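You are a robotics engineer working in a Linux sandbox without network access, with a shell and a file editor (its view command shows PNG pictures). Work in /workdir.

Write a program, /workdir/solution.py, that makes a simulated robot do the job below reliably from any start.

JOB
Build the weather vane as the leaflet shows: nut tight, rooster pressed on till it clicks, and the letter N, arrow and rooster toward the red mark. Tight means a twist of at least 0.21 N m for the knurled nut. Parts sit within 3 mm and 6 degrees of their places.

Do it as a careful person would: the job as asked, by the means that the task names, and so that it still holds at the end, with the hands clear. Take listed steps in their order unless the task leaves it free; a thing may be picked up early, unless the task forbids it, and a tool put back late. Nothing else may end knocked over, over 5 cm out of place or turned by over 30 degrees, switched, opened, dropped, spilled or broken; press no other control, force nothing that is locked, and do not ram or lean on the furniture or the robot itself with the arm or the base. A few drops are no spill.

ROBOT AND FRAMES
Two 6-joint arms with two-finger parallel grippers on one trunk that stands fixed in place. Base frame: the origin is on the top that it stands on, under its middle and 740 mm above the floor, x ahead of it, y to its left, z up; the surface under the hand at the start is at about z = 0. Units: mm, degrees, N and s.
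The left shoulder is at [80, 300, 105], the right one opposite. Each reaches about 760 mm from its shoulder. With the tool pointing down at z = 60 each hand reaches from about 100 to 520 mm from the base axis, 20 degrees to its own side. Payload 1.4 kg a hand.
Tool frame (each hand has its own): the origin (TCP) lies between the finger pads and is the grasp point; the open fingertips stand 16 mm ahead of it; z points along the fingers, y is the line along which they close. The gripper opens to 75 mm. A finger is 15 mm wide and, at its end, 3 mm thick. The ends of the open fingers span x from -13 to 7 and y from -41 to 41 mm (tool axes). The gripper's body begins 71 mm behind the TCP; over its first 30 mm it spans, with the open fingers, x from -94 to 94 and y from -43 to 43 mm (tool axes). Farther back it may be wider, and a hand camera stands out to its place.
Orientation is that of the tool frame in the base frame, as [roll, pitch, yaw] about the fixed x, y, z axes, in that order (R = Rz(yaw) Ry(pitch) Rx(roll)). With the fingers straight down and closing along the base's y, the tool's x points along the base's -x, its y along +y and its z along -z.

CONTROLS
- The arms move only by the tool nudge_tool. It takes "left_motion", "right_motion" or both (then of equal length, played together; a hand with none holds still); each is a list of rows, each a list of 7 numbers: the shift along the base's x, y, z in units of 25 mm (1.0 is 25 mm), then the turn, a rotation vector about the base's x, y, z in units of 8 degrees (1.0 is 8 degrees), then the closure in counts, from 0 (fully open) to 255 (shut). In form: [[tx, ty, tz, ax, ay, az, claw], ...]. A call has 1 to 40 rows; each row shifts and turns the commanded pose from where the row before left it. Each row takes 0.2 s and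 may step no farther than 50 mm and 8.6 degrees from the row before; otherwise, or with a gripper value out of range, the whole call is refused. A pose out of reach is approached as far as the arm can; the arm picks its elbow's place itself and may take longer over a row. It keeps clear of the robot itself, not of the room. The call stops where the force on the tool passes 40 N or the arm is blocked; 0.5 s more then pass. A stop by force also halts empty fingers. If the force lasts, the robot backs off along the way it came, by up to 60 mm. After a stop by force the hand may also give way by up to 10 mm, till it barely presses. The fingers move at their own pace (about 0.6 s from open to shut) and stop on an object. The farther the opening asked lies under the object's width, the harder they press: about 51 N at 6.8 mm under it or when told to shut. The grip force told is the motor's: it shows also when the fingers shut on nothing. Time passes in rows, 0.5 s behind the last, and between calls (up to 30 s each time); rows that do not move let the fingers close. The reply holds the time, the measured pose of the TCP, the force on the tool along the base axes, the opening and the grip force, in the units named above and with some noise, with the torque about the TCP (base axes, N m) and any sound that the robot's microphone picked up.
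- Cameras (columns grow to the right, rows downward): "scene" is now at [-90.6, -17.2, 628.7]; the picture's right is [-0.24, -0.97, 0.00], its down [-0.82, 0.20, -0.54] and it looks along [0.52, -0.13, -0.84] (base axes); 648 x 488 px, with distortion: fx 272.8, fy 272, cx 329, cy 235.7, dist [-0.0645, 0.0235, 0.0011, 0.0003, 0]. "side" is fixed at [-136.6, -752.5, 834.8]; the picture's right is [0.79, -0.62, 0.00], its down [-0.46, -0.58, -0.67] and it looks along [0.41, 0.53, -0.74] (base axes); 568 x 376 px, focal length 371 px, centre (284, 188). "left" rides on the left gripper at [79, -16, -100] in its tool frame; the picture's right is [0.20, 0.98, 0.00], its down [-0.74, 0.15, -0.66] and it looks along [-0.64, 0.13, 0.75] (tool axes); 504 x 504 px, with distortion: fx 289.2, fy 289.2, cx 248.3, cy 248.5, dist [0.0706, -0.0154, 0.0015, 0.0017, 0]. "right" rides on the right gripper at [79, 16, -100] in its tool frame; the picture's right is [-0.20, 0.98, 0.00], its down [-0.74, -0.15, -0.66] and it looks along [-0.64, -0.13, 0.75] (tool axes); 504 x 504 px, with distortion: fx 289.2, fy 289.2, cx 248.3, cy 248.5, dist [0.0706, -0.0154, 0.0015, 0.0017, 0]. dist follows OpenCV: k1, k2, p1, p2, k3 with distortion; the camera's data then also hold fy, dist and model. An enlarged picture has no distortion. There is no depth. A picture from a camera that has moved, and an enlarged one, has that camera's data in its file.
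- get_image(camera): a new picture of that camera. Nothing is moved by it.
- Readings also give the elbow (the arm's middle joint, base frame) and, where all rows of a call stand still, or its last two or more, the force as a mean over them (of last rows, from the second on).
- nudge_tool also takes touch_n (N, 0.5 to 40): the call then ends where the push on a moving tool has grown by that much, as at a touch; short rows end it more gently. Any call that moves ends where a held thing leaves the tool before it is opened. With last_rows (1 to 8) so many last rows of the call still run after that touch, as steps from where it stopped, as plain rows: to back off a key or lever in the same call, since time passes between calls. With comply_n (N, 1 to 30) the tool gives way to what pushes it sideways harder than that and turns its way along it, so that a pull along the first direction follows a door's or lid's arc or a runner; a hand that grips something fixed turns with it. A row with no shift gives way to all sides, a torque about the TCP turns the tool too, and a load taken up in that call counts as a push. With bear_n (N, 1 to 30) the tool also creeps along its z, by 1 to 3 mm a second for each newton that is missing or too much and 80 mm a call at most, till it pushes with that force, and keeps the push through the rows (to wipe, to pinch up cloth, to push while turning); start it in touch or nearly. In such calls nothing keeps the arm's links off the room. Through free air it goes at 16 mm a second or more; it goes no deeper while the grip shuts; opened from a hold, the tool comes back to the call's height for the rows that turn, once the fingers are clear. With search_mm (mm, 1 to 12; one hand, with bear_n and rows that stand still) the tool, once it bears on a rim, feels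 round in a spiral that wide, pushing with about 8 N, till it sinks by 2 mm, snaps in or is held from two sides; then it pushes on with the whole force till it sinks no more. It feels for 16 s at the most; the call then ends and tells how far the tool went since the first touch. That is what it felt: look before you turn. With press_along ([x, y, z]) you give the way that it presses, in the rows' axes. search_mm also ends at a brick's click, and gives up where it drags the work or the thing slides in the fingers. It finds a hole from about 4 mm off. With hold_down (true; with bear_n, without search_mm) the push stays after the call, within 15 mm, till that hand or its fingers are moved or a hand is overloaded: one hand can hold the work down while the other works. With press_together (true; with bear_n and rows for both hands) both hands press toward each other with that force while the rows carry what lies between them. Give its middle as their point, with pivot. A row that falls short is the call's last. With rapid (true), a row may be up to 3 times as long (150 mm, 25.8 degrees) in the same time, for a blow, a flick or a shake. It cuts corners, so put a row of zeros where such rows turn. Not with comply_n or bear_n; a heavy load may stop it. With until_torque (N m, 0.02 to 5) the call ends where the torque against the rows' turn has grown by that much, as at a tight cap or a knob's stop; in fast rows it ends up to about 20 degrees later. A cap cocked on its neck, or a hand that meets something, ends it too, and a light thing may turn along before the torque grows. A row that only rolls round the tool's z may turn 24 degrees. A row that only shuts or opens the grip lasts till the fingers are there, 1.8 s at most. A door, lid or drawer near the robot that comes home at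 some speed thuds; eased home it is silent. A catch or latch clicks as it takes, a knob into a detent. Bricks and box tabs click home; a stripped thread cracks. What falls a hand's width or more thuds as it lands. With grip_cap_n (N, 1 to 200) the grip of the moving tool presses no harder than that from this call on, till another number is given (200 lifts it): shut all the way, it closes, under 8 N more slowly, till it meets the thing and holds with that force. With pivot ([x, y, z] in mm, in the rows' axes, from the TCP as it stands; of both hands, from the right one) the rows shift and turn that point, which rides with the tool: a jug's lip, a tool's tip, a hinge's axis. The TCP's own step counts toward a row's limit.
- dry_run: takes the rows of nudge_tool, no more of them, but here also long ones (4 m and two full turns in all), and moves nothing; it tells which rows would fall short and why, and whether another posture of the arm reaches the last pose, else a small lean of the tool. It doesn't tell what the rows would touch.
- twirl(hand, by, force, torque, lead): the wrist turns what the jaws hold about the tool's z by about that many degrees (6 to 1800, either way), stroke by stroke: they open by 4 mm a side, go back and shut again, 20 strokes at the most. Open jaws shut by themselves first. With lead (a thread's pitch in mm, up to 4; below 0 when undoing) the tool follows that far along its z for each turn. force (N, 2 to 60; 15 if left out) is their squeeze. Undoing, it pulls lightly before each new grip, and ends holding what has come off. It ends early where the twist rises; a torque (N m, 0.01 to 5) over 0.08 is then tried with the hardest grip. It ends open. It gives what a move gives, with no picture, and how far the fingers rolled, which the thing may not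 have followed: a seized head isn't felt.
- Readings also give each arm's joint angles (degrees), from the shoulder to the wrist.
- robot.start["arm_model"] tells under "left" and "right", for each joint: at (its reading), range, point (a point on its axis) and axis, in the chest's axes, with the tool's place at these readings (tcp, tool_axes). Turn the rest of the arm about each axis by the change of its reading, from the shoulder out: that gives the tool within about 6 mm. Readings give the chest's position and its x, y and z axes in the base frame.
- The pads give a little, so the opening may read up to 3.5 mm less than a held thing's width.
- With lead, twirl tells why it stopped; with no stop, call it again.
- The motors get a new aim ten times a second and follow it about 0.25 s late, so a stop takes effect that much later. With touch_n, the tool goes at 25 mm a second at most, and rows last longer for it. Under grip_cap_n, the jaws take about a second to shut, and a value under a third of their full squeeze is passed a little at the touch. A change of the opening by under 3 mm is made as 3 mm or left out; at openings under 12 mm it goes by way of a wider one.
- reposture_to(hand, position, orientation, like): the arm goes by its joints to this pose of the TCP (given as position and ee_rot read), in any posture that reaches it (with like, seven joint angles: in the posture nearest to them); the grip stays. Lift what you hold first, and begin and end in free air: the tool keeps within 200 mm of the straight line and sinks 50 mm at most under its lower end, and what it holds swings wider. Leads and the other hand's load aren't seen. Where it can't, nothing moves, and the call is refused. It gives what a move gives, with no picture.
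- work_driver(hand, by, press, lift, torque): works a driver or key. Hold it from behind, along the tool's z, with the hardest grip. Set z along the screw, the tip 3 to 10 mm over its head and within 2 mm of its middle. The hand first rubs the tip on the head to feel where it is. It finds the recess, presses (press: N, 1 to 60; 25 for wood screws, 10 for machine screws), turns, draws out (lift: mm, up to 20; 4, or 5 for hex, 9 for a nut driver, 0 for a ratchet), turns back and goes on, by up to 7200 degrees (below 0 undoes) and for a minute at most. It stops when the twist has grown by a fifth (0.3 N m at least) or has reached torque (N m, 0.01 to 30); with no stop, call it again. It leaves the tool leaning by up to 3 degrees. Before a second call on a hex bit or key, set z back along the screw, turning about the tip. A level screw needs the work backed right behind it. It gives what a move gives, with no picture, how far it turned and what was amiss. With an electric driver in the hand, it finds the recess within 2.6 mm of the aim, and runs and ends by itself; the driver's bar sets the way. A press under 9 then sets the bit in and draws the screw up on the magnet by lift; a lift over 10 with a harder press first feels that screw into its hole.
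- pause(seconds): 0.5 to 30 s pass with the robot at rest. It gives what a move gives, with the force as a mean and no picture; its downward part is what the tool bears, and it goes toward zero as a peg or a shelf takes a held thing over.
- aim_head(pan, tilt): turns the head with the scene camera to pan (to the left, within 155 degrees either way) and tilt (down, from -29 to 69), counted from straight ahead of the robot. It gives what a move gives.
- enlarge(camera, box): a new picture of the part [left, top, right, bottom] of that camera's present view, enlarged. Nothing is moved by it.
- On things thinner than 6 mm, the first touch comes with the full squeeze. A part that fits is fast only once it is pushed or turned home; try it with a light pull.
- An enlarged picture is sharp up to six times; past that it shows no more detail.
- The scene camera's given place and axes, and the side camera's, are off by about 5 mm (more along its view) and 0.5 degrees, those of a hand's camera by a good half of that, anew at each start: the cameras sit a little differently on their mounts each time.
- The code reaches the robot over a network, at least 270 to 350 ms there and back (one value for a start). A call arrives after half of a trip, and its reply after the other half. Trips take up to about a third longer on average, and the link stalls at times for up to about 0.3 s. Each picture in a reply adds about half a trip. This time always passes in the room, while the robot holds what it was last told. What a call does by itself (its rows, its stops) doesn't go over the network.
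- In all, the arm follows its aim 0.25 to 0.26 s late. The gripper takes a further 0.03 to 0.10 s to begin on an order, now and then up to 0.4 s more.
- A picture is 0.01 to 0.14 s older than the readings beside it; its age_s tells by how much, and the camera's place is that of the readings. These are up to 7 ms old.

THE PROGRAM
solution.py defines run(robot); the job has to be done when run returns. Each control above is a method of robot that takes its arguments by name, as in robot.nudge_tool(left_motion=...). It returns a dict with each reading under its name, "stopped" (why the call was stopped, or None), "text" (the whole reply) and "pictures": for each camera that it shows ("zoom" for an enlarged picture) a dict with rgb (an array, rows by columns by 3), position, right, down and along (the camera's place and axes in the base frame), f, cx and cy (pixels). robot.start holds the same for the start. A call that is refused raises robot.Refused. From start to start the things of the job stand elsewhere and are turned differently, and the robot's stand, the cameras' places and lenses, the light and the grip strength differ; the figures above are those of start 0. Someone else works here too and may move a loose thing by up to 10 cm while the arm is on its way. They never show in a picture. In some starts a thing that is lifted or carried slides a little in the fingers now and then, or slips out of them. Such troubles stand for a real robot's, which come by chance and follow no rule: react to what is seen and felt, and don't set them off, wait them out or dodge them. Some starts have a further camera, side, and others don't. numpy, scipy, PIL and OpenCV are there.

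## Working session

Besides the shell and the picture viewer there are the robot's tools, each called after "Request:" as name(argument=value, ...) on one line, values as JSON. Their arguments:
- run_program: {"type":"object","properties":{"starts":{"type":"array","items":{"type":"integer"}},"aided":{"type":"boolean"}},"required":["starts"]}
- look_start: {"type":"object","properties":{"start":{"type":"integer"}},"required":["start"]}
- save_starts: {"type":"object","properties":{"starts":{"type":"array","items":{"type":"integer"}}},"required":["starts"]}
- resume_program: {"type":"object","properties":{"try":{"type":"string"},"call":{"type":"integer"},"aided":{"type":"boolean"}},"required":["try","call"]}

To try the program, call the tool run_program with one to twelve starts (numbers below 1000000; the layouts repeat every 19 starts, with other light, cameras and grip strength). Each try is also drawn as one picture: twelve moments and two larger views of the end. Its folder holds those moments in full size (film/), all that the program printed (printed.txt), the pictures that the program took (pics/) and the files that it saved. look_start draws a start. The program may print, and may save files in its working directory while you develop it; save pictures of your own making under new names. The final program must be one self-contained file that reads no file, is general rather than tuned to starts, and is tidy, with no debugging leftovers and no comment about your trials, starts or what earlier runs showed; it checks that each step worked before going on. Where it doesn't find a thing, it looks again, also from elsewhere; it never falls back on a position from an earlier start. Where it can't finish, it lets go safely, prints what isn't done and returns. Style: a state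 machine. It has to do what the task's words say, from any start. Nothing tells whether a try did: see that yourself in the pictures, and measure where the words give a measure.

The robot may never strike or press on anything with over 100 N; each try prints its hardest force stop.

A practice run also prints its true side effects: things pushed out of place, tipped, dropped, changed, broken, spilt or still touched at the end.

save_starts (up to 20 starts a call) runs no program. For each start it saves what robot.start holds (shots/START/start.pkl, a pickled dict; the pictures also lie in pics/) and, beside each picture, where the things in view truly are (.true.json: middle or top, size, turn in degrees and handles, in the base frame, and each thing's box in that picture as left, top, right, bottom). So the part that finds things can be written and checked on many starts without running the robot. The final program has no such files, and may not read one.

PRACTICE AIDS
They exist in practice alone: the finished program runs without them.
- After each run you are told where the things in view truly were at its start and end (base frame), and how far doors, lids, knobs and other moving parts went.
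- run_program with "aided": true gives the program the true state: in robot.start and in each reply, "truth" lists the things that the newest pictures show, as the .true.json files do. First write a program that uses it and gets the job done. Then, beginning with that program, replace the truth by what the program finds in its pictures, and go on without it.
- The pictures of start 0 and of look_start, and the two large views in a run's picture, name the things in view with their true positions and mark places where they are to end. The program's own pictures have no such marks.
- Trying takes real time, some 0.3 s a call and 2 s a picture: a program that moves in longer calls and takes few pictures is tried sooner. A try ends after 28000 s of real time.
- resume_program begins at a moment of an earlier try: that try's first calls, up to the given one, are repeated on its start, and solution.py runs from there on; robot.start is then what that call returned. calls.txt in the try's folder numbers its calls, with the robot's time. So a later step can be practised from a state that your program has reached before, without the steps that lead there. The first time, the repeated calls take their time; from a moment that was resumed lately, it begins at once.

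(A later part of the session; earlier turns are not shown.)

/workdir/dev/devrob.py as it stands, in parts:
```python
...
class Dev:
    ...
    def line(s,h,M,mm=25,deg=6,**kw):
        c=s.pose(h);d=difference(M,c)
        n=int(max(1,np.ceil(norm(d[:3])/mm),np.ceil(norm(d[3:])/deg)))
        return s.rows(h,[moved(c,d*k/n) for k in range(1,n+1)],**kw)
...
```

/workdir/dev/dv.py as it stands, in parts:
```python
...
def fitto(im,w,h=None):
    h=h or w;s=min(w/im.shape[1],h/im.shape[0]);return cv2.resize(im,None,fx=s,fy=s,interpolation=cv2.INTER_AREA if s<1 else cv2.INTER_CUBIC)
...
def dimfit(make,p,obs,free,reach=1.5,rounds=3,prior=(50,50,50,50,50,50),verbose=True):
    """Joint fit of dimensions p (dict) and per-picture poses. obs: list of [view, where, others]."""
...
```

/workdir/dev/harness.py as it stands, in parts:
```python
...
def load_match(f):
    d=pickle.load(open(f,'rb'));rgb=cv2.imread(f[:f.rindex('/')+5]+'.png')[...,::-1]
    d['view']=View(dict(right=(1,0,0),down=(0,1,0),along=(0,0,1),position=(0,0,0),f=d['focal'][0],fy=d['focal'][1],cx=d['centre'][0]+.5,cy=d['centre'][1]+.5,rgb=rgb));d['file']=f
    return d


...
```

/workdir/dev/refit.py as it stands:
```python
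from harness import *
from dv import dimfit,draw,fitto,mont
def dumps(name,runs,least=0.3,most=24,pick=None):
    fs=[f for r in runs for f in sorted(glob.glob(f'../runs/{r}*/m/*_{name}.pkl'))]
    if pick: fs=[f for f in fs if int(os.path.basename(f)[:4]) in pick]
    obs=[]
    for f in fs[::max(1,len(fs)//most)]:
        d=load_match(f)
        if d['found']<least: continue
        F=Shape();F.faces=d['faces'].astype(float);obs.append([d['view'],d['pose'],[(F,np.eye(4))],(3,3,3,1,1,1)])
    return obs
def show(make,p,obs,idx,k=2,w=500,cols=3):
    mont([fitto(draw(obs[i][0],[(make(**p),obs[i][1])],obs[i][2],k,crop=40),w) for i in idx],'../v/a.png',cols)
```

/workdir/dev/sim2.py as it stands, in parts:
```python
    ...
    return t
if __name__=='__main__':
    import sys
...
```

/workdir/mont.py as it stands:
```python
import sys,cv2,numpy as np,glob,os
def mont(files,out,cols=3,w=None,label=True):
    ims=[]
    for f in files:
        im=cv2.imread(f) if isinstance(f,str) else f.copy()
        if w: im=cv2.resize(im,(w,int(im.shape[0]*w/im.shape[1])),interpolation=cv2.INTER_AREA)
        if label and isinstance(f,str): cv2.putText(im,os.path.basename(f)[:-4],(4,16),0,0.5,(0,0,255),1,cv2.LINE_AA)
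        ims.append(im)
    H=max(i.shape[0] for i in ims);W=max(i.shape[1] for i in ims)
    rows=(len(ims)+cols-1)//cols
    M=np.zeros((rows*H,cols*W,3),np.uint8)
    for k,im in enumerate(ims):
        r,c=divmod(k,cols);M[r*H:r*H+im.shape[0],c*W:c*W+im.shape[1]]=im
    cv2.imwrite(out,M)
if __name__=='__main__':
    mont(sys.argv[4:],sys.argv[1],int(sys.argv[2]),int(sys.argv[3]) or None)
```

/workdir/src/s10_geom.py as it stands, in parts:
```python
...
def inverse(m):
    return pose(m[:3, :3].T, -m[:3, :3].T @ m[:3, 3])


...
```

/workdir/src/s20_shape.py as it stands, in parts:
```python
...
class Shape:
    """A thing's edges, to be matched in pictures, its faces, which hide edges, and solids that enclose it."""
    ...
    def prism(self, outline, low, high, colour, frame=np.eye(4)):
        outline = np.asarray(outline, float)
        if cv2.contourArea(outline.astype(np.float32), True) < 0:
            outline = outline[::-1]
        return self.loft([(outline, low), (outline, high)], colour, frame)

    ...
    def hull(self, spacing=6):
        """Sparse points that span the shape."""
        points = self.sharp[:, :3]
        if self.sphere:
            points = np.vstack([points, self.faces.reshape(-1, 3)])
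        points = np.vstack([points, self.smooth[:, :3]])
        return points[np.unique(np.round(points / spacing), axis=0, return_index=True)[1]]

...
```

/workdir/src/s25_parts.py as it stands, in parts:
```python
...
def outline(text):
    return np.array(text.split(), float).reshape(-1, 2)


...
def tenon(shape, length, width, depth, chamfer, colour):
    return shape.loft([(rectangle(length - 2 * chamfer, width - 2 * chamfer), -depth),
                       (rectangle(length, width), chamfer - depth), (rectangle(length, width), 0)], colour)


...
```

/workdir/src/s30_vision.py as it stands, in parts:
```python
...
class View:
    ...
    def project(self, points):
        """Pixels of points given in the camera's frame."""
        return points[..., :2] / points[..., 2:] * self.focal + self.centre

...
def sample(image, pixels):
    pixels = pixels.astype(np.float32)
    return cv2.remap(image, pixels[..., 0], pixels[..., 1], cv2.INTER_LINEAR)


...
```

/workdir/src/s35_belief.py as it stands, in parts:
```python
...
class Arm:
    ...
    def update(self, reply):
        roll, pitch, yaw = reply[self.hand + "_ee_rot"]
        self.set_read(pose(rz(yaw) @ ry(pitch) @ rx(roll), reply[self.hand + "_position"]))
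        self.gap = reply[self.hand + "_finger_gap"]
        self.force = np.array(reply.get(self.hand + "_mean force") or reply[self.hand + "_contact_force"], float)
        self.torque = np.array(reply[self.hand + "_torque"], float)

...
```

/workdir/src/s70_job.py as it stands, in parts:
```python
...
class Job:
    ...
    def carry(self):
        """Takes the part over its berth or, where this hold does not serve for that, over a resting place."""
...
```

```bash
cd /workdir/dev && cat dv.py | head -90; for r in ../runs/0{17,18,19,25,26}*; do echo $r $(ls $r/m/*rooster.pkl 2>/dev/null | wc -l); done; grep rooster ../runs/026_start15/log.txt ../runs/026_start5/log.txt ../runs/025_start15/log.txt | grep found | cut -c9-120
```

```text
from devrob import *
from oldfit import fit,edges_of,best_shift_old
sys_path=None
import sys;sys.path.insert(0,'/workdir')
from mont import mont
def draw(view,things,others=[],scale=1,gamma=0.7,crop=None,col=(0,255,0),most=3000):
    im=(255*(view.rgb[...,::-1]/255.)**gamma).astype(np.uint8)
    im=cv2.resize(im,None,fx=scale,fy=scale,interpolation=cv2.INTER_CUBIC)
    es=edges_of(view,list(things),list(others),most) if things else []
    for e in es:
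        for u in e.pixels:
            u=(u+0.5)*scale-0.5;cv2.circle(im,(int(u[0]*16),int(u[1]*16)),8,col,-1,cv2.LINE_AA,4)
    if crop and es:
        P=np.vstack([e.pixels for e in es])*scale
        if len(P):
            a=np.maximum(P.min(0)-crop,0).astype(int);b=(P.max(0)+crop).astype(int);im=im[a[1]:b[1],a[0]:b[0]]
    return im
def fitto(im,w,h=None):
    h=h or w;s=min(w/im.shape[1],h/im.shape[0]);return cv2.resize(im,None,fx=s,fy=s,interpolation=cv2.INTER_AREA if s<1 else cv2.INTER_CUBIC)
def readpose(st,h):
    a=st[h+'_ee_rot'];return pose(rz(a[2])@ry(a[1])@rx(a[0]),st[h+'_position'])
def info(*s): return np.diag(1/np.array(s,float)**2)
def finger0(gap,s):
    F=Shape()
    F.prism([(7,16),(-10,16),(-60,-48),(-94,-62),(-94,-70),(12,-70)],0,4,BLACK,pose(rx(90),(0,s*gap/2+(4 if s>0 else 0),0)))
    F.prism([(s*gap/2,16),(s*(gap/2+3),16),(s*(gap/2+8),-7),(s*(gap/2+25),-48),(s*(gap/2+25),-70),(s*gap/2,-70)],0,11,BLACK,pose(np.array([[0,0,1],[1,0,0],[0,1,0.]])))
    F.box(104,90,-100,-64,BLACK,-41)
    return F
def dimfit(make,p,obs,free,reach=1.5,rounds=3,prior=(50,50,50,50,50,50),verbose=True):
    """Joint fit of dimensions p (dict) and per-picture poses. obs: list of [view, where, others]."""
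    p=dict(p)
    for it in range(rounds):
        sh=make(**p);A=np.eye(len(free))*0.05;b=np.zeros(len(free))
        alt=[]
        for k in free:
            q=dict(p);q[k]+=0.01;alt.append(make(**q))
        sup=[]
        for o in obs:
            view,where,others=o[:3];pr=o[3] if len(o)>3 else prior
            x,_,es=fit(lambda x:[(view,[(sh,moved(where,x))],others)],np.zeros(6),np.zeros(6),info(*pr),(reach,))
            o[1]=where=moved(where,x);sup.append(es[0].found)
            if es[0].found<0.4: continue
            e=edges_of(view,[(sh,where)],others,1500)[0];e.search(max(3,reach*e.scale))
            miss,w,J=e.pull(where,max(1.2,0.35*e.scale));eye=inverse(where)[:3,3]
            from scipy.spatial import cKDTree
            P0=sh.outline_from(eye)[0];cols=[]
            for s2 in alt:
                P1=s2.outline_from(eye)[0];dd,ii=cKDTree(P1).query(e.points);dP=(P1[ii]-e.points)*(dd<0.05)[:,None]/0.01
                cols.append(dot(J[:,:3],dP@where[:3,:3].T))
            K=np.array(cols).T;w=w/np.hypot(0.4,0.12*e.scale)**2*25/w.sum()
            H=J.T@(J*w[:,None])+info(*pr);X=J.T@(K*w[:,None]);S=np.linalg.solve(H,X)
            A+=K.T@(K*w[:,None])-X.T@S;b+=K.T@(w*miss)-S.T@(J.T@(w*miss))
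        dx=np.linalg.solve(A,b)*1.3
        for k,v in zip(free,dx): p[k]+=float(np.clip(v,-1.5,1.5))
    if verbose: print({k:(round(p[k],2),round(float(s),2)) for k,s in zip(free,np.sqrt(np.diag(np.linalg.inv(A))))},'support',np.round(np.percentile(sup,[0,25,50,100]),2))
    return p
_slopes0=View.slopes;_recent=[]
def _slopes(self,blur):
    if self in _recent: _recent.remove(self)
    _recent.append(self)
    while len(_recent)>10: _recent.pop(0)._slopes={}
    return _slopes0(self,blur)
View.slopes=_slopes
../runs/017_start9 12
../runs/018_start9 0
../runs/019_start9 3
../runs/025_start15 2
../runs/025_start5 2
../runs/026_start15 13
../runs/026_start5 15
026_start15/log.txt: @39 rooster found 0.68 n219 off[ 0.4 -0.8 1.2 0.2 2.6 0.1] sd[1. 1.4 1.7 1.6 2. 1.6] cpu0.1
026_start15/log.txt: @41 rooster found 0.75 n236 off[-0.1 0.2 -0.5 0.3 0. -0.3] sd[0.8 0.5 0.9 0.6 0.7 0.4] cpu0
026_start15/log.txt: @108 rooster found 0.59 n710 off[-0.4 -0.1 -0.2 -0.3 -2. 1.1] sd[0.4 0.8 1.4 0.5 0.5 0.4] c
026_start15/log.txt: @108 rooster found 0.62 n711 off[-0.4 -0.2 -0.2 -0.2 -2.8 1.4] sd[4. 1.9 3.9 1.2 3.7 1.9] c
026_start15/log.txt: @110 rooster found 0.53 n539 off[ 0.6 3.6 -6.7 -1.6 -1.2 -1.7] sd[0.4 1.3 1.7 0.6 0.5 0.5] 
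026_start15/log.txt: @110 rooster found 0.52 n550 off[ 0.6 3.8 -7.4 -1.5 -1.9 -1.9] sd[4. 1.9 4.1 1.1 3.8 1.7] c
026_start15/log.txt: @122 rooster found 0.66 n636 off[-0.5 -0.7 0.4 -0.1 -2.7 -0.2] sd[0.6 1. 1.2 1.3 2.4 1.3] c
026_start15/log.txt: @122 rooster found 0.66 n636 off[-0.5 -0.7 0.4 -0.1 -2.8 -0.2] sd[1.4 4. 1.7 3.3 5.5 3.4] c
026_start15/log.txt: @126 rooster found 0.62 n716 off[ 0. 0.2 -0.6 -0.8 -0.3 0.1] sd[0.4 0.8 1.4 0.5 0.5 0.3] cp
026_start15/log.txt: @126 rooster found 0.62 n714 off[ 0. 0.3 -0.7 -1. -0.4 0.1] sd[4. 1.9 3.9 1.2 3.7 1.9] cpu0
026_start15/log.txt: @128 rooster found 0.52 n582 off[-0.2 -0. -0.2 0. -0. 0. ] sd[0.3 0.7 0.8 0.3 0.3 0.3] cpu0
026_start15/log.txt: @128 rooster found 0.54 n549 off[-0.2 -0.2 0.5 0.3 0.8 0.2] sd[4. 1.5 3.9 1.1 3.8 1.5] cpu0
026_start15/log.txt: @140 rooster found 0.65 n642 off[-0.2 -0.2 0.2 -0.2 0.1 0. ] sd[0.6 0.9 1.2 1.3 2.4 1.3] cp
026_start15/log.txt: @140 rooster found 0.64 n642 off[-0.2 -0.2 0.3 -0.2 0.1 -0. ] sd[1.3 4. 1.7 3.3 5.5 3.3] cp
026_start15/log.txt: @144 rooster found 0.62 n710 off[ 0. -0.1 -0.2 -0.7 -0.4 0.1] sd[0.4 0.8 1.3 0.4 0.5 0.3] c
026_start15/log.txt: @144 rooster found 0.61 n709 off[ 0. 0. -0.3 -0.9 -0.5 0.1] sd[4. 1.9 3.9 1.1 3.7 1.9] cpu0
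026_start15/log.txt: @146 rooster found 0.53 n573 off[-0.2 0.3 -0.3 -0. -0. -0.1] sd[0.3 0.7 0.8 0.3 0.3 0.3] cp
026_start15/log.txt: @146 rooster found 0.53 n543 off[-0.2 0.2 0.1 0.1 0.5 0. ] sd[4. 1.5 3.9 1.1 3.8 1.6] cpu0.
026_start15/log.txt: @158 rooster found 0.65 n647 off[ 0. 0.1 -0.1 -0. 0.1 0. ] sd[0.6 0.9 1.1 1.3 2.4 1.3] cpu0
026_start15/log.txt: @158 rooster found 0.66 n647 off[ 0. 0.1 -0.1 -0.1 0. -0. ] sd[1.3 4. 1.7 3.3 5.5 3.4] cpu0
026_start15/log.txt: @162 rooster found 0.61 n711 off[ 0.1 -0. -0.3 -0.7 -0.5 0.1] sd[0.4 0.8 1.3 0.4 0.4 0.3] c
026_start15/log.txt: @162 rooster found 0.61 n710 off[ 0.1 0.1 -0.3 -0.8 -0.6 0.1] sd[4. 1.9 3.9 1.1 3.7 1.9] cp
026_start15/log.txt: @164 rooster found 0.52 n576 off[ 0.2 -0. -0.1 -0. 0.1 -0.1] sd[0.3 0.6 0.8 0.3 0.3 0.3] cp
026_start15/log.txt: @164 rooster found 0.54 n540 off[ 0.2 -0.3 1. -0. 0.9 0.2] sd[4. 1.5 3.9 1.1 3.8 1.6] cpu0.
026_start5/log.txt: @52 rooster found 0.81 n144 off[ 0.1 0.3 -0. 0.3 -1.6 0. ] sd[0.7 1.1 1.6 1.5 2. 1.6] cpu0.0
026_start5/log.txt: @54 rooster found 0.61 n550 off[ 0. 0.1 -0.4 0.3 0.7 0. ] sd[0.4 0.8 1.3 1. 0.5 0.3] cpu0.0
026_start5/log.txt: @146 rooster found 0.69 n567 off[-0.2 -1. 0.6 -0. -0.2 -0.3] sd[0.3 0.7 1.2 0.8 0.3 0.3] cpu
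026_start5/log.txt: @146 rooster found 0.70 n565 off[-0.4 -1. 0.8 -0. -0.3 -0.6] sd[4. 1.1 4.2 1.4 4. 1. ] cpu0.
026_start5/log.txt: @148 rooster found 0.64 n574 off[-0.2 -0.3 0.6 0. -0. -0.3] sd[0.2 0.4 0.9 0.3 0.2 0.2] cpu0
026_start5/log.txt: @148 rooster found 0.62 n568 off[-1.2 -0.4 0.3 0.1 -3.6 0.6] sd[4. 0.9 4.1 1.2 4. 1. ] cpu0.
026_start5/log.txt: @154 rooster found 0.71 n256 off[-0.6 -0.7 -2.6 -0. 0.3 0.2] sd[0.9 0.8 1.3 1.5 0.8 0.7] cpu
026_start5/log.txt: @154 rooster found 0.69 n258 off[-0.6 -0.8 -2.7 0.2 0.3 0.3] sd[1.2 2.6 2.8 4.2 1.8 1.7] cpu
026_start5/log.txt: @158 rooster found 0.61 n402 off[-2.8 -1.6 1.2 0.3 -0.1 0. ] sd[1.7 1.5 2. 0.5 0.5 0.5] cpu0
026_start5/log.txt: @158 rooster found 0.63 n403 off[-2.8 -1.5 0.9 1. 0.2 0.2] sd[3. 2.9 2.2 1.6 1.8 3.9] cpu0.1
026_start5/log.txt: @159 rooster found 0.69 n249 off[ 0.1 -0. -0.4 0.1 -0. 0. ] sd[0.2 0.3 0.7 0.3 0.3 0.2] cpu0
026_start5/log.txt: @159 rooster found 0.73 n248 off[ 0.1 -0.1 -0.8 0.2 -0.1 0.1] sd[0.7 2.5 2.6 3.9 1.6 1.6] cp
026_start5/log.txt: @163 rooster found 0.62 n382 off[ 0.6 -0.6 2.5 0.3 0. -0. ] sd[0.4 0.5 1.3 0.3 0.3 0.2] cpu0
026_start5/log.txt: @163 rooster found 0.66 n397 off[ 0.6 -0.5 2.4 1.9 1.5 0.5] sd[2.5 2.5 1.5 1.6 1.8 3.9] cpu0
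026_start5/log.txt: @164 rooster found 0.69 n248 off[ 0. 0. -0.2 0. -0. -0. ] sd[0.2 0.3 0.7 0.2 0.2 0.2] cpu0.0
026_start5/log.txt: @164 rooster found 0.74 n249 off[ 0. -0. -0.6 0.2 -0.1 0. ] sd[0.7 2.5 2.6 3.9 1.6 1.6] cpu0
026_start5/log.txt: @167 rooster found 0.62 n379 off[0. 0. 1.3 0.1 0. 0.1] sd[0.4 0.5 1.2 0.3 0.3 0.2] cpu0.0
026_start5/log.txt: @167 rooster found 0.70 n346 off[ 0.1 -0. 1.7 0.9 1.5 0.6] sd[2.5 2.5 1.5 1.6 1.8 3.9] cpu0.
026_start5/log.txt: @168 rooster found 0.64 n246 off[ 0.1 -0. -0.1 -0. -0. -0. ] sd[0.1 0.3 0.6 0.2 0.2 0.2] cpu
026_start5/log.txt: @168 rooster found 0.65 n249 off[ 0.1 -0. -0. -0. 0. 0. ] sd[0.7 2.5 2.6 3.9 1.6 1.6] cpu0.1
026_start5/log.txt: @170 rooster found 0.58 n305 off[ 0.3 0. -0.1 0.1 -0. 0.1] sd[0.5 0.6 1.2 0.3 0.3 0.2] cpu0.
026_start5/log.txt: @170 rooster found 0.64 n310 off[ 0.3 0.3 -0.8 1.6 0.7 0.4] sd[2.5 2.5 1.5 1.6 1.8 3.9] cpu0
026_start5/log.txt: @171 rooster found 0.69 n217 off[-0. 0. -0.4 -0. -0. -0.1] sd[0.1 0.3 0.6 0.2 0.2 0.2] cpu0.
026_start5/log.txt: @171 rooster found 0.70 n218 off[-0.1 0.1 -1.5 0.1 0.1 -0.3] sd[0.7 2.5 2.6 3.9 1.6 1.6] cpu
026_start5/log.txt: @177 rooster found 0.49 n591 off[-1.1 -1.2 1.7 2.9 -2. -3.8] sd[0.6 0.8 1.3 1.3 2.4 1.3] cpu
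026_start5/log.txt: @177 rooster found 0.49 n591 off[-1.2 -1.1 1.3 3.1 -2.1 -3.9] sd[1.4 3.9 1.9 3.4 5.4 3.4] cp
026_start5/log.txt: @178 rooster found 0.66 n554 off[-0.1 0.2 -0.8 1.4 -1.3 0.7] sd[0.6 1. 1.3 1.3 2.5 1.2] cpu0
026_start5/log.txt: @178 rooster found 0.66 n553 off[-0.2 0.2 -0.9 1.4 -1.3 0.7] sd[1.3 4.1 1.6 3.3 5.6 3.2] cpu
025_start15/log.txt: @39 rooster found 0.69 n223 off[ 0.4 0.8 -0.6 0. 3.1 0.6] sd[1. 1.4 1.7 1.6 2. 1.6] cpu0.1
025_start15/log.txt: @41 rooster found 0.74 n230 off[ 0.6 -0.1 -0.2 0.2 0.1 -0.3] sd[0.8 0.6 1. 0.6 0.7 0.4] cpu
```

```bash
cd /workdir/dev && cat > u2.py <<'EOF'
from refit import *
fs=['026_start15/m/0122','026_start15/m/0108','026_start15/m/0110','026_start5/m/0146','026_start5/m/0177','026_start5/m/0178']
ims=[]
for f in fs:
    d=load_match('../runs/'+f+'_rooster.pkl');v=d['view']
    im=(255*(v.rgb[...,::-1]/255.)**0.75).astype(np.uint8)
    P=v.project(carry(d['pose'],SHAPES['rooster'].hull()));a=np.maximum(P.min(0)-15,0).astype(int);b=(P.max(0)+15).astype(int)
    ims.append(fitto(im[a[1]:b[1],a[0]:b[0]],640))
mont(ims,'../v/a.png',3)
EOF
python3 u2.py
```

```text
(no output)
```

View /workdir/v/a.png

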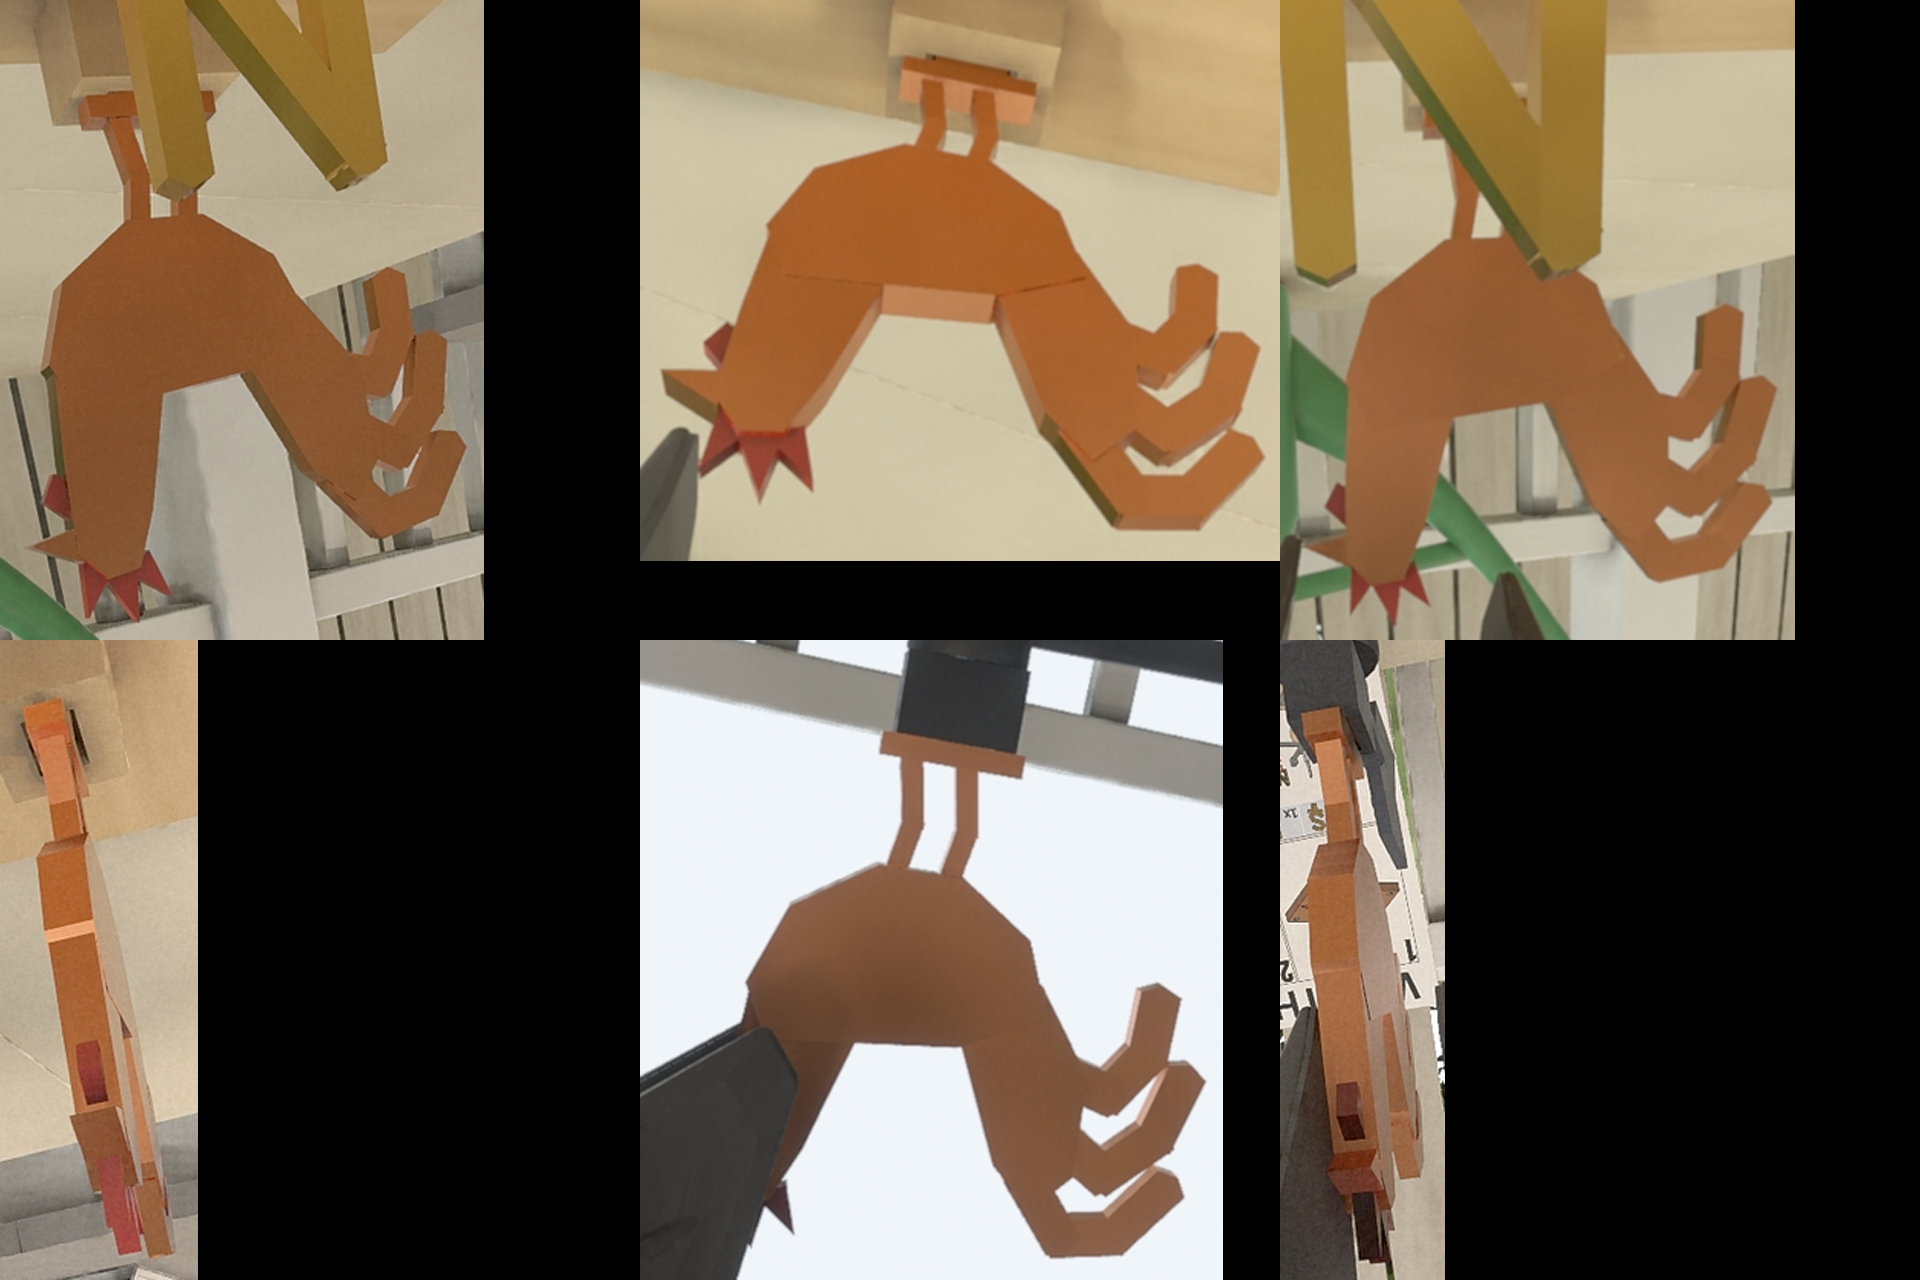

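```bash
cd /workdir/dev && python3 - <<'EOF'
import json,glob
for s in (5,15):
  for f in glob.glob(f'../shots/{s}/pics/*scene.true.json')+glob.glob(f'../shots/{s}/*scene.true.json'):
    d=json.load(open(f))
    d=d if isinstance(d,list) else d.get('things',d)
    for t in d:
        if 'rooster' in t['name']: print(t)
EOF
cat > u2.py <<'EOF'
from refit import *
def rect(d,y,k=6):
    v=d['view'];eye=inverse(d['pose'])[:3,3];y=y*np.sign(eye[1])
    X,Z=np.meshgrid(np.arange(-70,50,1/k),np.arange(108,-6,-1/k))
    P=np.stack([X,np.full_like(X,y),Z],-1)
    im=sample(v.rgb,v.project(carry(d['pose'],P)))
    im=(255*(im[...,::-1]/255.)**0.75).astype(np.uint8).copy()
    for x in range(-70,50,10): cv2.line(im,((x+70)*k,0),((x+70)*k,im.shape[0]),(255,120,0),1);cv2.putText(im,str(x),((x+70)*k+2,12),0,0.4,(0,0,0))
    for z in range(0,108,10): cv2.line(im,(0,(108-z)*k),(im.shape[1],(108-z)*k),(255,120,0),1);cv2.putText(im,str(z),(0,(108-z)*k-2),0,0.4,(0,0,0))
    cv2.polylines(im,[np.round(np.c_[(ROOSTER_OUTLINE[:,0]+70)*k,(108-ROOSTER_OUTLINE[:,1])*k]).astype(np.int32)],True,(0,255,0),1)
    print(eye.round())
    return im
if __name__=='__main__':
  fs=['026_start15/m/0122','026_start15/m/0108','026_start5/m/0177','026_start5/m/0158']
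  mont([rect(load_match('../runs/'+f+'_rooster.pkl'),3.95,7) for f in fs],'../v/a.png',2)
EOF
python3 u2.py
```

```text
{'name': 'copper rooster', 'centre': [351.0, 76.0, 70.0], 'size': [102.0, 8.0, 112.0], 'yaw': -98.0, 'tilt': 0, 'foot_top_z': [14.0, 126.0], 'box': [149, 242, 205, 277]}
{'name': 'copper rooster', 'centre': [354.0, 381.0, 70.0], 'size': [102.0, 8.0, 112.0], 'yaw': -72.0, 'tilt': 0, 'foot_top_z': [14.0, 126.0], 'box': [200, 195, 238, 222]}
[  91. -228.   75.]
[   4. -168.  193.]
[  40. -275.    8.]
[  16. -279.   -8.]
```

View /workdir/v/a.png

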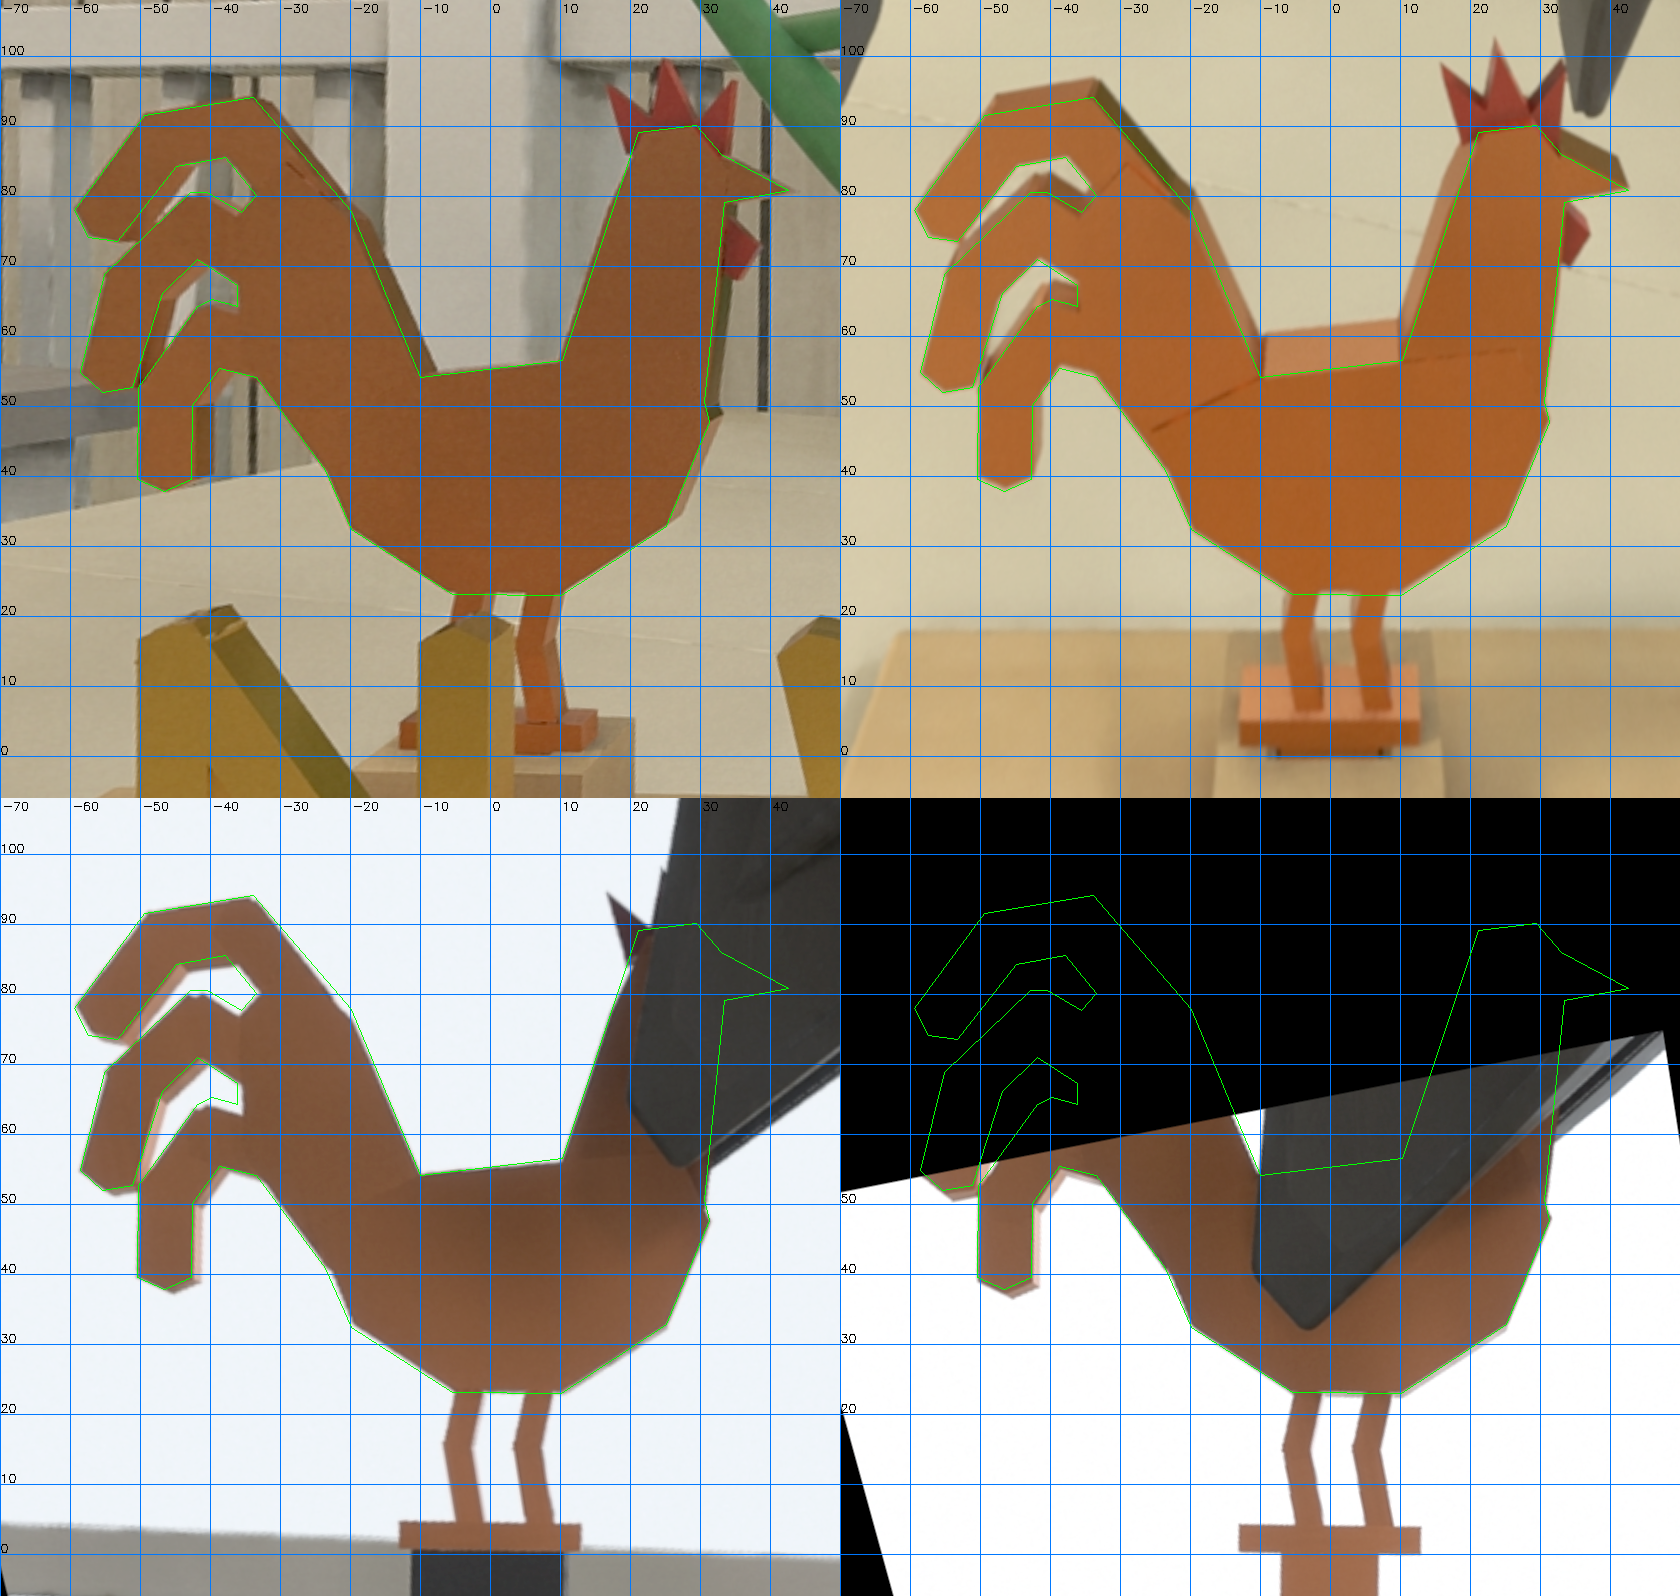

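```bash
cd /workdir/dev && cat > u3.py <<'EOF'
from refit import *
from dv import edges_of,fit,info
O=dict(
body=outline("""-5.5 23.2 10.1 23 25.2 32.9 31.3 47.7 30.6 50.7 33.4 79.2 42.6 80.8 33 86 29.5 90.2
    21.1 89.2 10.3 56.5 -10 54.2 -19.9 77.9 -29 85 -35.6 77.7 -36 60 -23.6 40.9 -19.9 32.4"""),
tail=outline("""-21.5 77.5 -33.9 94.2 -49.4 91.6 -59.4 78 -57.4 74.2 -53.3 73.6 -44.9 84.3 -37.8 85.6
    -31 77 -34 76.7 -40.4 80.5 -42.9 80.5 -55.1 68.8 -58.6 54.9 -55.5 52 -51.1 52.7 -46.8 66.2 -41.8 71 -33 66
    -33 63.3 -39.7 65.3 -41.9 64.3 -50.3 52.7 -50.4 39.6 -46.6 37.9 -42.7 39.6 -42.6 50.1 -38.7 55.5 -28 52.6"""),
comb=ROOSTER_COMB.copy(),leg=ROOSTER_LEG.copy(),wattle=outline("31.5 69.5 35 69 37 73.5 33 78"))
p={f'{n}{i}{c}':O[n][i,k] for n in O for i in range(len(O[n])) for k,c in enumerate('xz')}
p.update(tb=3.95,tt=3,tc=2,tl=2.5,tw=2,dl=10,fl=25.7,fw=7.6,fh=4.8)
def out(n,p): return np.array([[p[f'{n}{i}{c}'] for c in 'xz'] for i in range(len(O[n]))])
def make(**p):
    s=tenon(Shape(1.5),14,6,12,1.2,COPPER).box(p['fl'],p['fw'],0,p['fh'],COPPER)
    for n,t,c in (('body','tb',COPPER),('tail','tt',COPPER),('comb','tc',RED),('wattle','tw',RED)): s.prism(out(n,p),-p[t],p[t],c,UPRIGHT)
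    for x in (0,p['dl']): s.prism(out('leg',p)+(x,0),-p['tl'],p['tl'],COPPER,UPRIGHT)
    return s
if __name__=='__main__':
    obs=dumps('rooster',['017_start9','019_start9','025','026_start5'],most=100)+dumps('rooster',['026_start15'],pick=[39,41,108,110,122,128],most=100)
    print(len(obs))
    p=dimfit(make,p,obs,['tb','tt','tc','tl','tw','dl','fl','fw','fh'],rounds=3)
    free=[k for k in p if k not in ('fl',)]
    p=dimfit(make,p,obs,free,reach=1.2,rounds=3,verbose=False)
    p=dimfit(make,p,obs,['tb','tt','tc','tl','tw','dl','fl','fw','fh'],reach=1.0,rounds=1)
    pickle.dump((p,obs),open('/tmp/roo.pkl','wb'))
    for n in O: print(n,' '.join('%g'%round(v,1) for v in out(n,p).ravel()))
EOF
time python3 u3.py
```

```text
40
{'tb': (3.91, 0.01), 'tt': (2.45, 0.06), 'tc': (1.78, 0.04), 'tl': (2.46, 0.02), 'tw': (1.88, 0.05), 'dl': (10.14, 0.03), 'fl': (25.91, 0.08), 'fw': (7.13, 0.04), 'fh': (4.09, 0.03)} support [0.56 0.7  0.76 0.93]
{'tb': (3.92, 0.01), 'tt': (2.44, 0.05), 'tc': (1.84, 0.04), 'tl': (2.46, 0.02), 'tw': (1.82, 0.04), 'dl': (10.04, 0.03), 'fl': (25.93, 0.08), 'fw': (7.16, 0.04), 'fh': (3.98, 0.03)} support [0.59 0.76 0.81 0.95]
body -5.7 23.2 10.2 23.1 25.3 33.1 31.4 48.2 30.6 49.8 33.5 79.7 42.8 81.4 32.4 85.8 28.6 90.6 20.6 89.4 9.6 56.4 -10.5 54.2 -20.9 77.1 -29.3 84.9 -36.5 76.2 -35.4 56.1 -22.5 39.2 -19.6 32.4
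tail -20.7 76.6 -34.9 93.9 -49.8 91.1 -59.6 77.3 -57.5 73.7 -53.5 72.8 -44.9 84.3 -37.7 84.8 -31.3 76.8 -34.6 75.5 -41.8 79.6 -44.3 79.1 -55 68.6 -58.7 53.9 -55.5 51.2 -51.4 51.6 -47.8 64.7 -41.9 70.5 -33.6 64.9 -33.4 61.9 -41.4 63.6 -43.1 62.7 -50.4 51.8 -50.5 38.7 -46.8 37 -42.8 38.6 -42.5 49.2 -38.6 55 -28.4 51.6
comb 18.7 86.6 15.6 96.6 22.3 91.8 23.6 100.6 28.4 90 33.2 97.6 32.5 86.7
leg -5.4 22.6 -6.8 15.4 -5 4.1 -0.9 4 -2.9 15 -1.2 23.1
wattle 30.9 71.3 34.2 68.2 37.4 73.4 32.3 78.4
real	0m22.027s
user	0m33.913s
sys	0m0.204s
```

```bash
cd /workdir/dev && cat > u4.py <<'EOF'
from u3 import *
p,obs=pickle.load(open('/tmp/roo.pkl','rb'))
for it in range(2): p=dimfit(make,p,obs,[k for k in p if k!='fl'],reach=1.0,rounds=2,verbose=False)
p=dimfit(make,p,obs,['tb','tt','tc','tl','tw','dl','fl','fw','fh'],reach=1.0,rounds=1)
pickle.dump((p,obs),open('/tmp/roo2.pkl','wb'))
for n in O: print(n,' '.join('%g'%round(v,1) for v in out(n,p).ravel()))
show(make,p,obs,[36,37,38,len(obs)-8,len(obs)-7,2],k=2,w=620)
EOF
python3 u4.py
```

```text
{'tb': (3.93, 0.01), 'tt': (2.43, 0.05), 'tc': (1.84, 0.04), 'tl': (2.46, 0.02), 'tw': (1.82, 0.04), 'dl': (10.05, 0.03), 'fl': (25.92, 0.08), 'fw': (7.16, 0.04), 'fh': (3.99, 0.03)} support [0.56 0.77 0.82 0.95]
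body -5.8 23.2 10.1 23.2 25.2 33.2 31.3 48.3 30.5 49.4 33.3 79.9 42.7 81.6 32.1 85.9 28.4 90.7 20.4 89.6 9.5 56.5 -10.6 54.2 -21 76.9 -29.5 84.9 -36.7 76.2 -35.5 56.2 -22.7 39.2 -19.7 32.3
tail -20.9 76.6 -35.1 93.9 -50.1 91.1 -59.8 77.2 -57.8 73.7 -53.8 72.7 -45.1 84.2 -37.9 84.7 -31.5 76.6 -34.7 75.4 -42.1 79.6 -44.7 79 -55.2 68.5 -58.9 53.8 -55.5 51 -51.6 51.4 -47.9 64.6 -42.1 70.5 -33.7 64.8 -33.4 61.8 -42 63.5 -43.5 62.3 -50.6 51.7 -50.6 38.7 -46.9 36.9 -42.9 38.6 -42.7 49.2 -38.8 54.9 -29.1 51.9
comb 18.5 86.8 15.4 96.7 22.1 92.1 23.4 100.8 28.2 90.1 33 97.8 32.3 86.8
leg -5.5 22.5 -6.9 15.4 -5.1 4.1 -0.9 4 -2.9 15 -1.1 23.8
wattle 30.6 71.1 34.1 68.4 37.4 73.6 32.2 78.3
```

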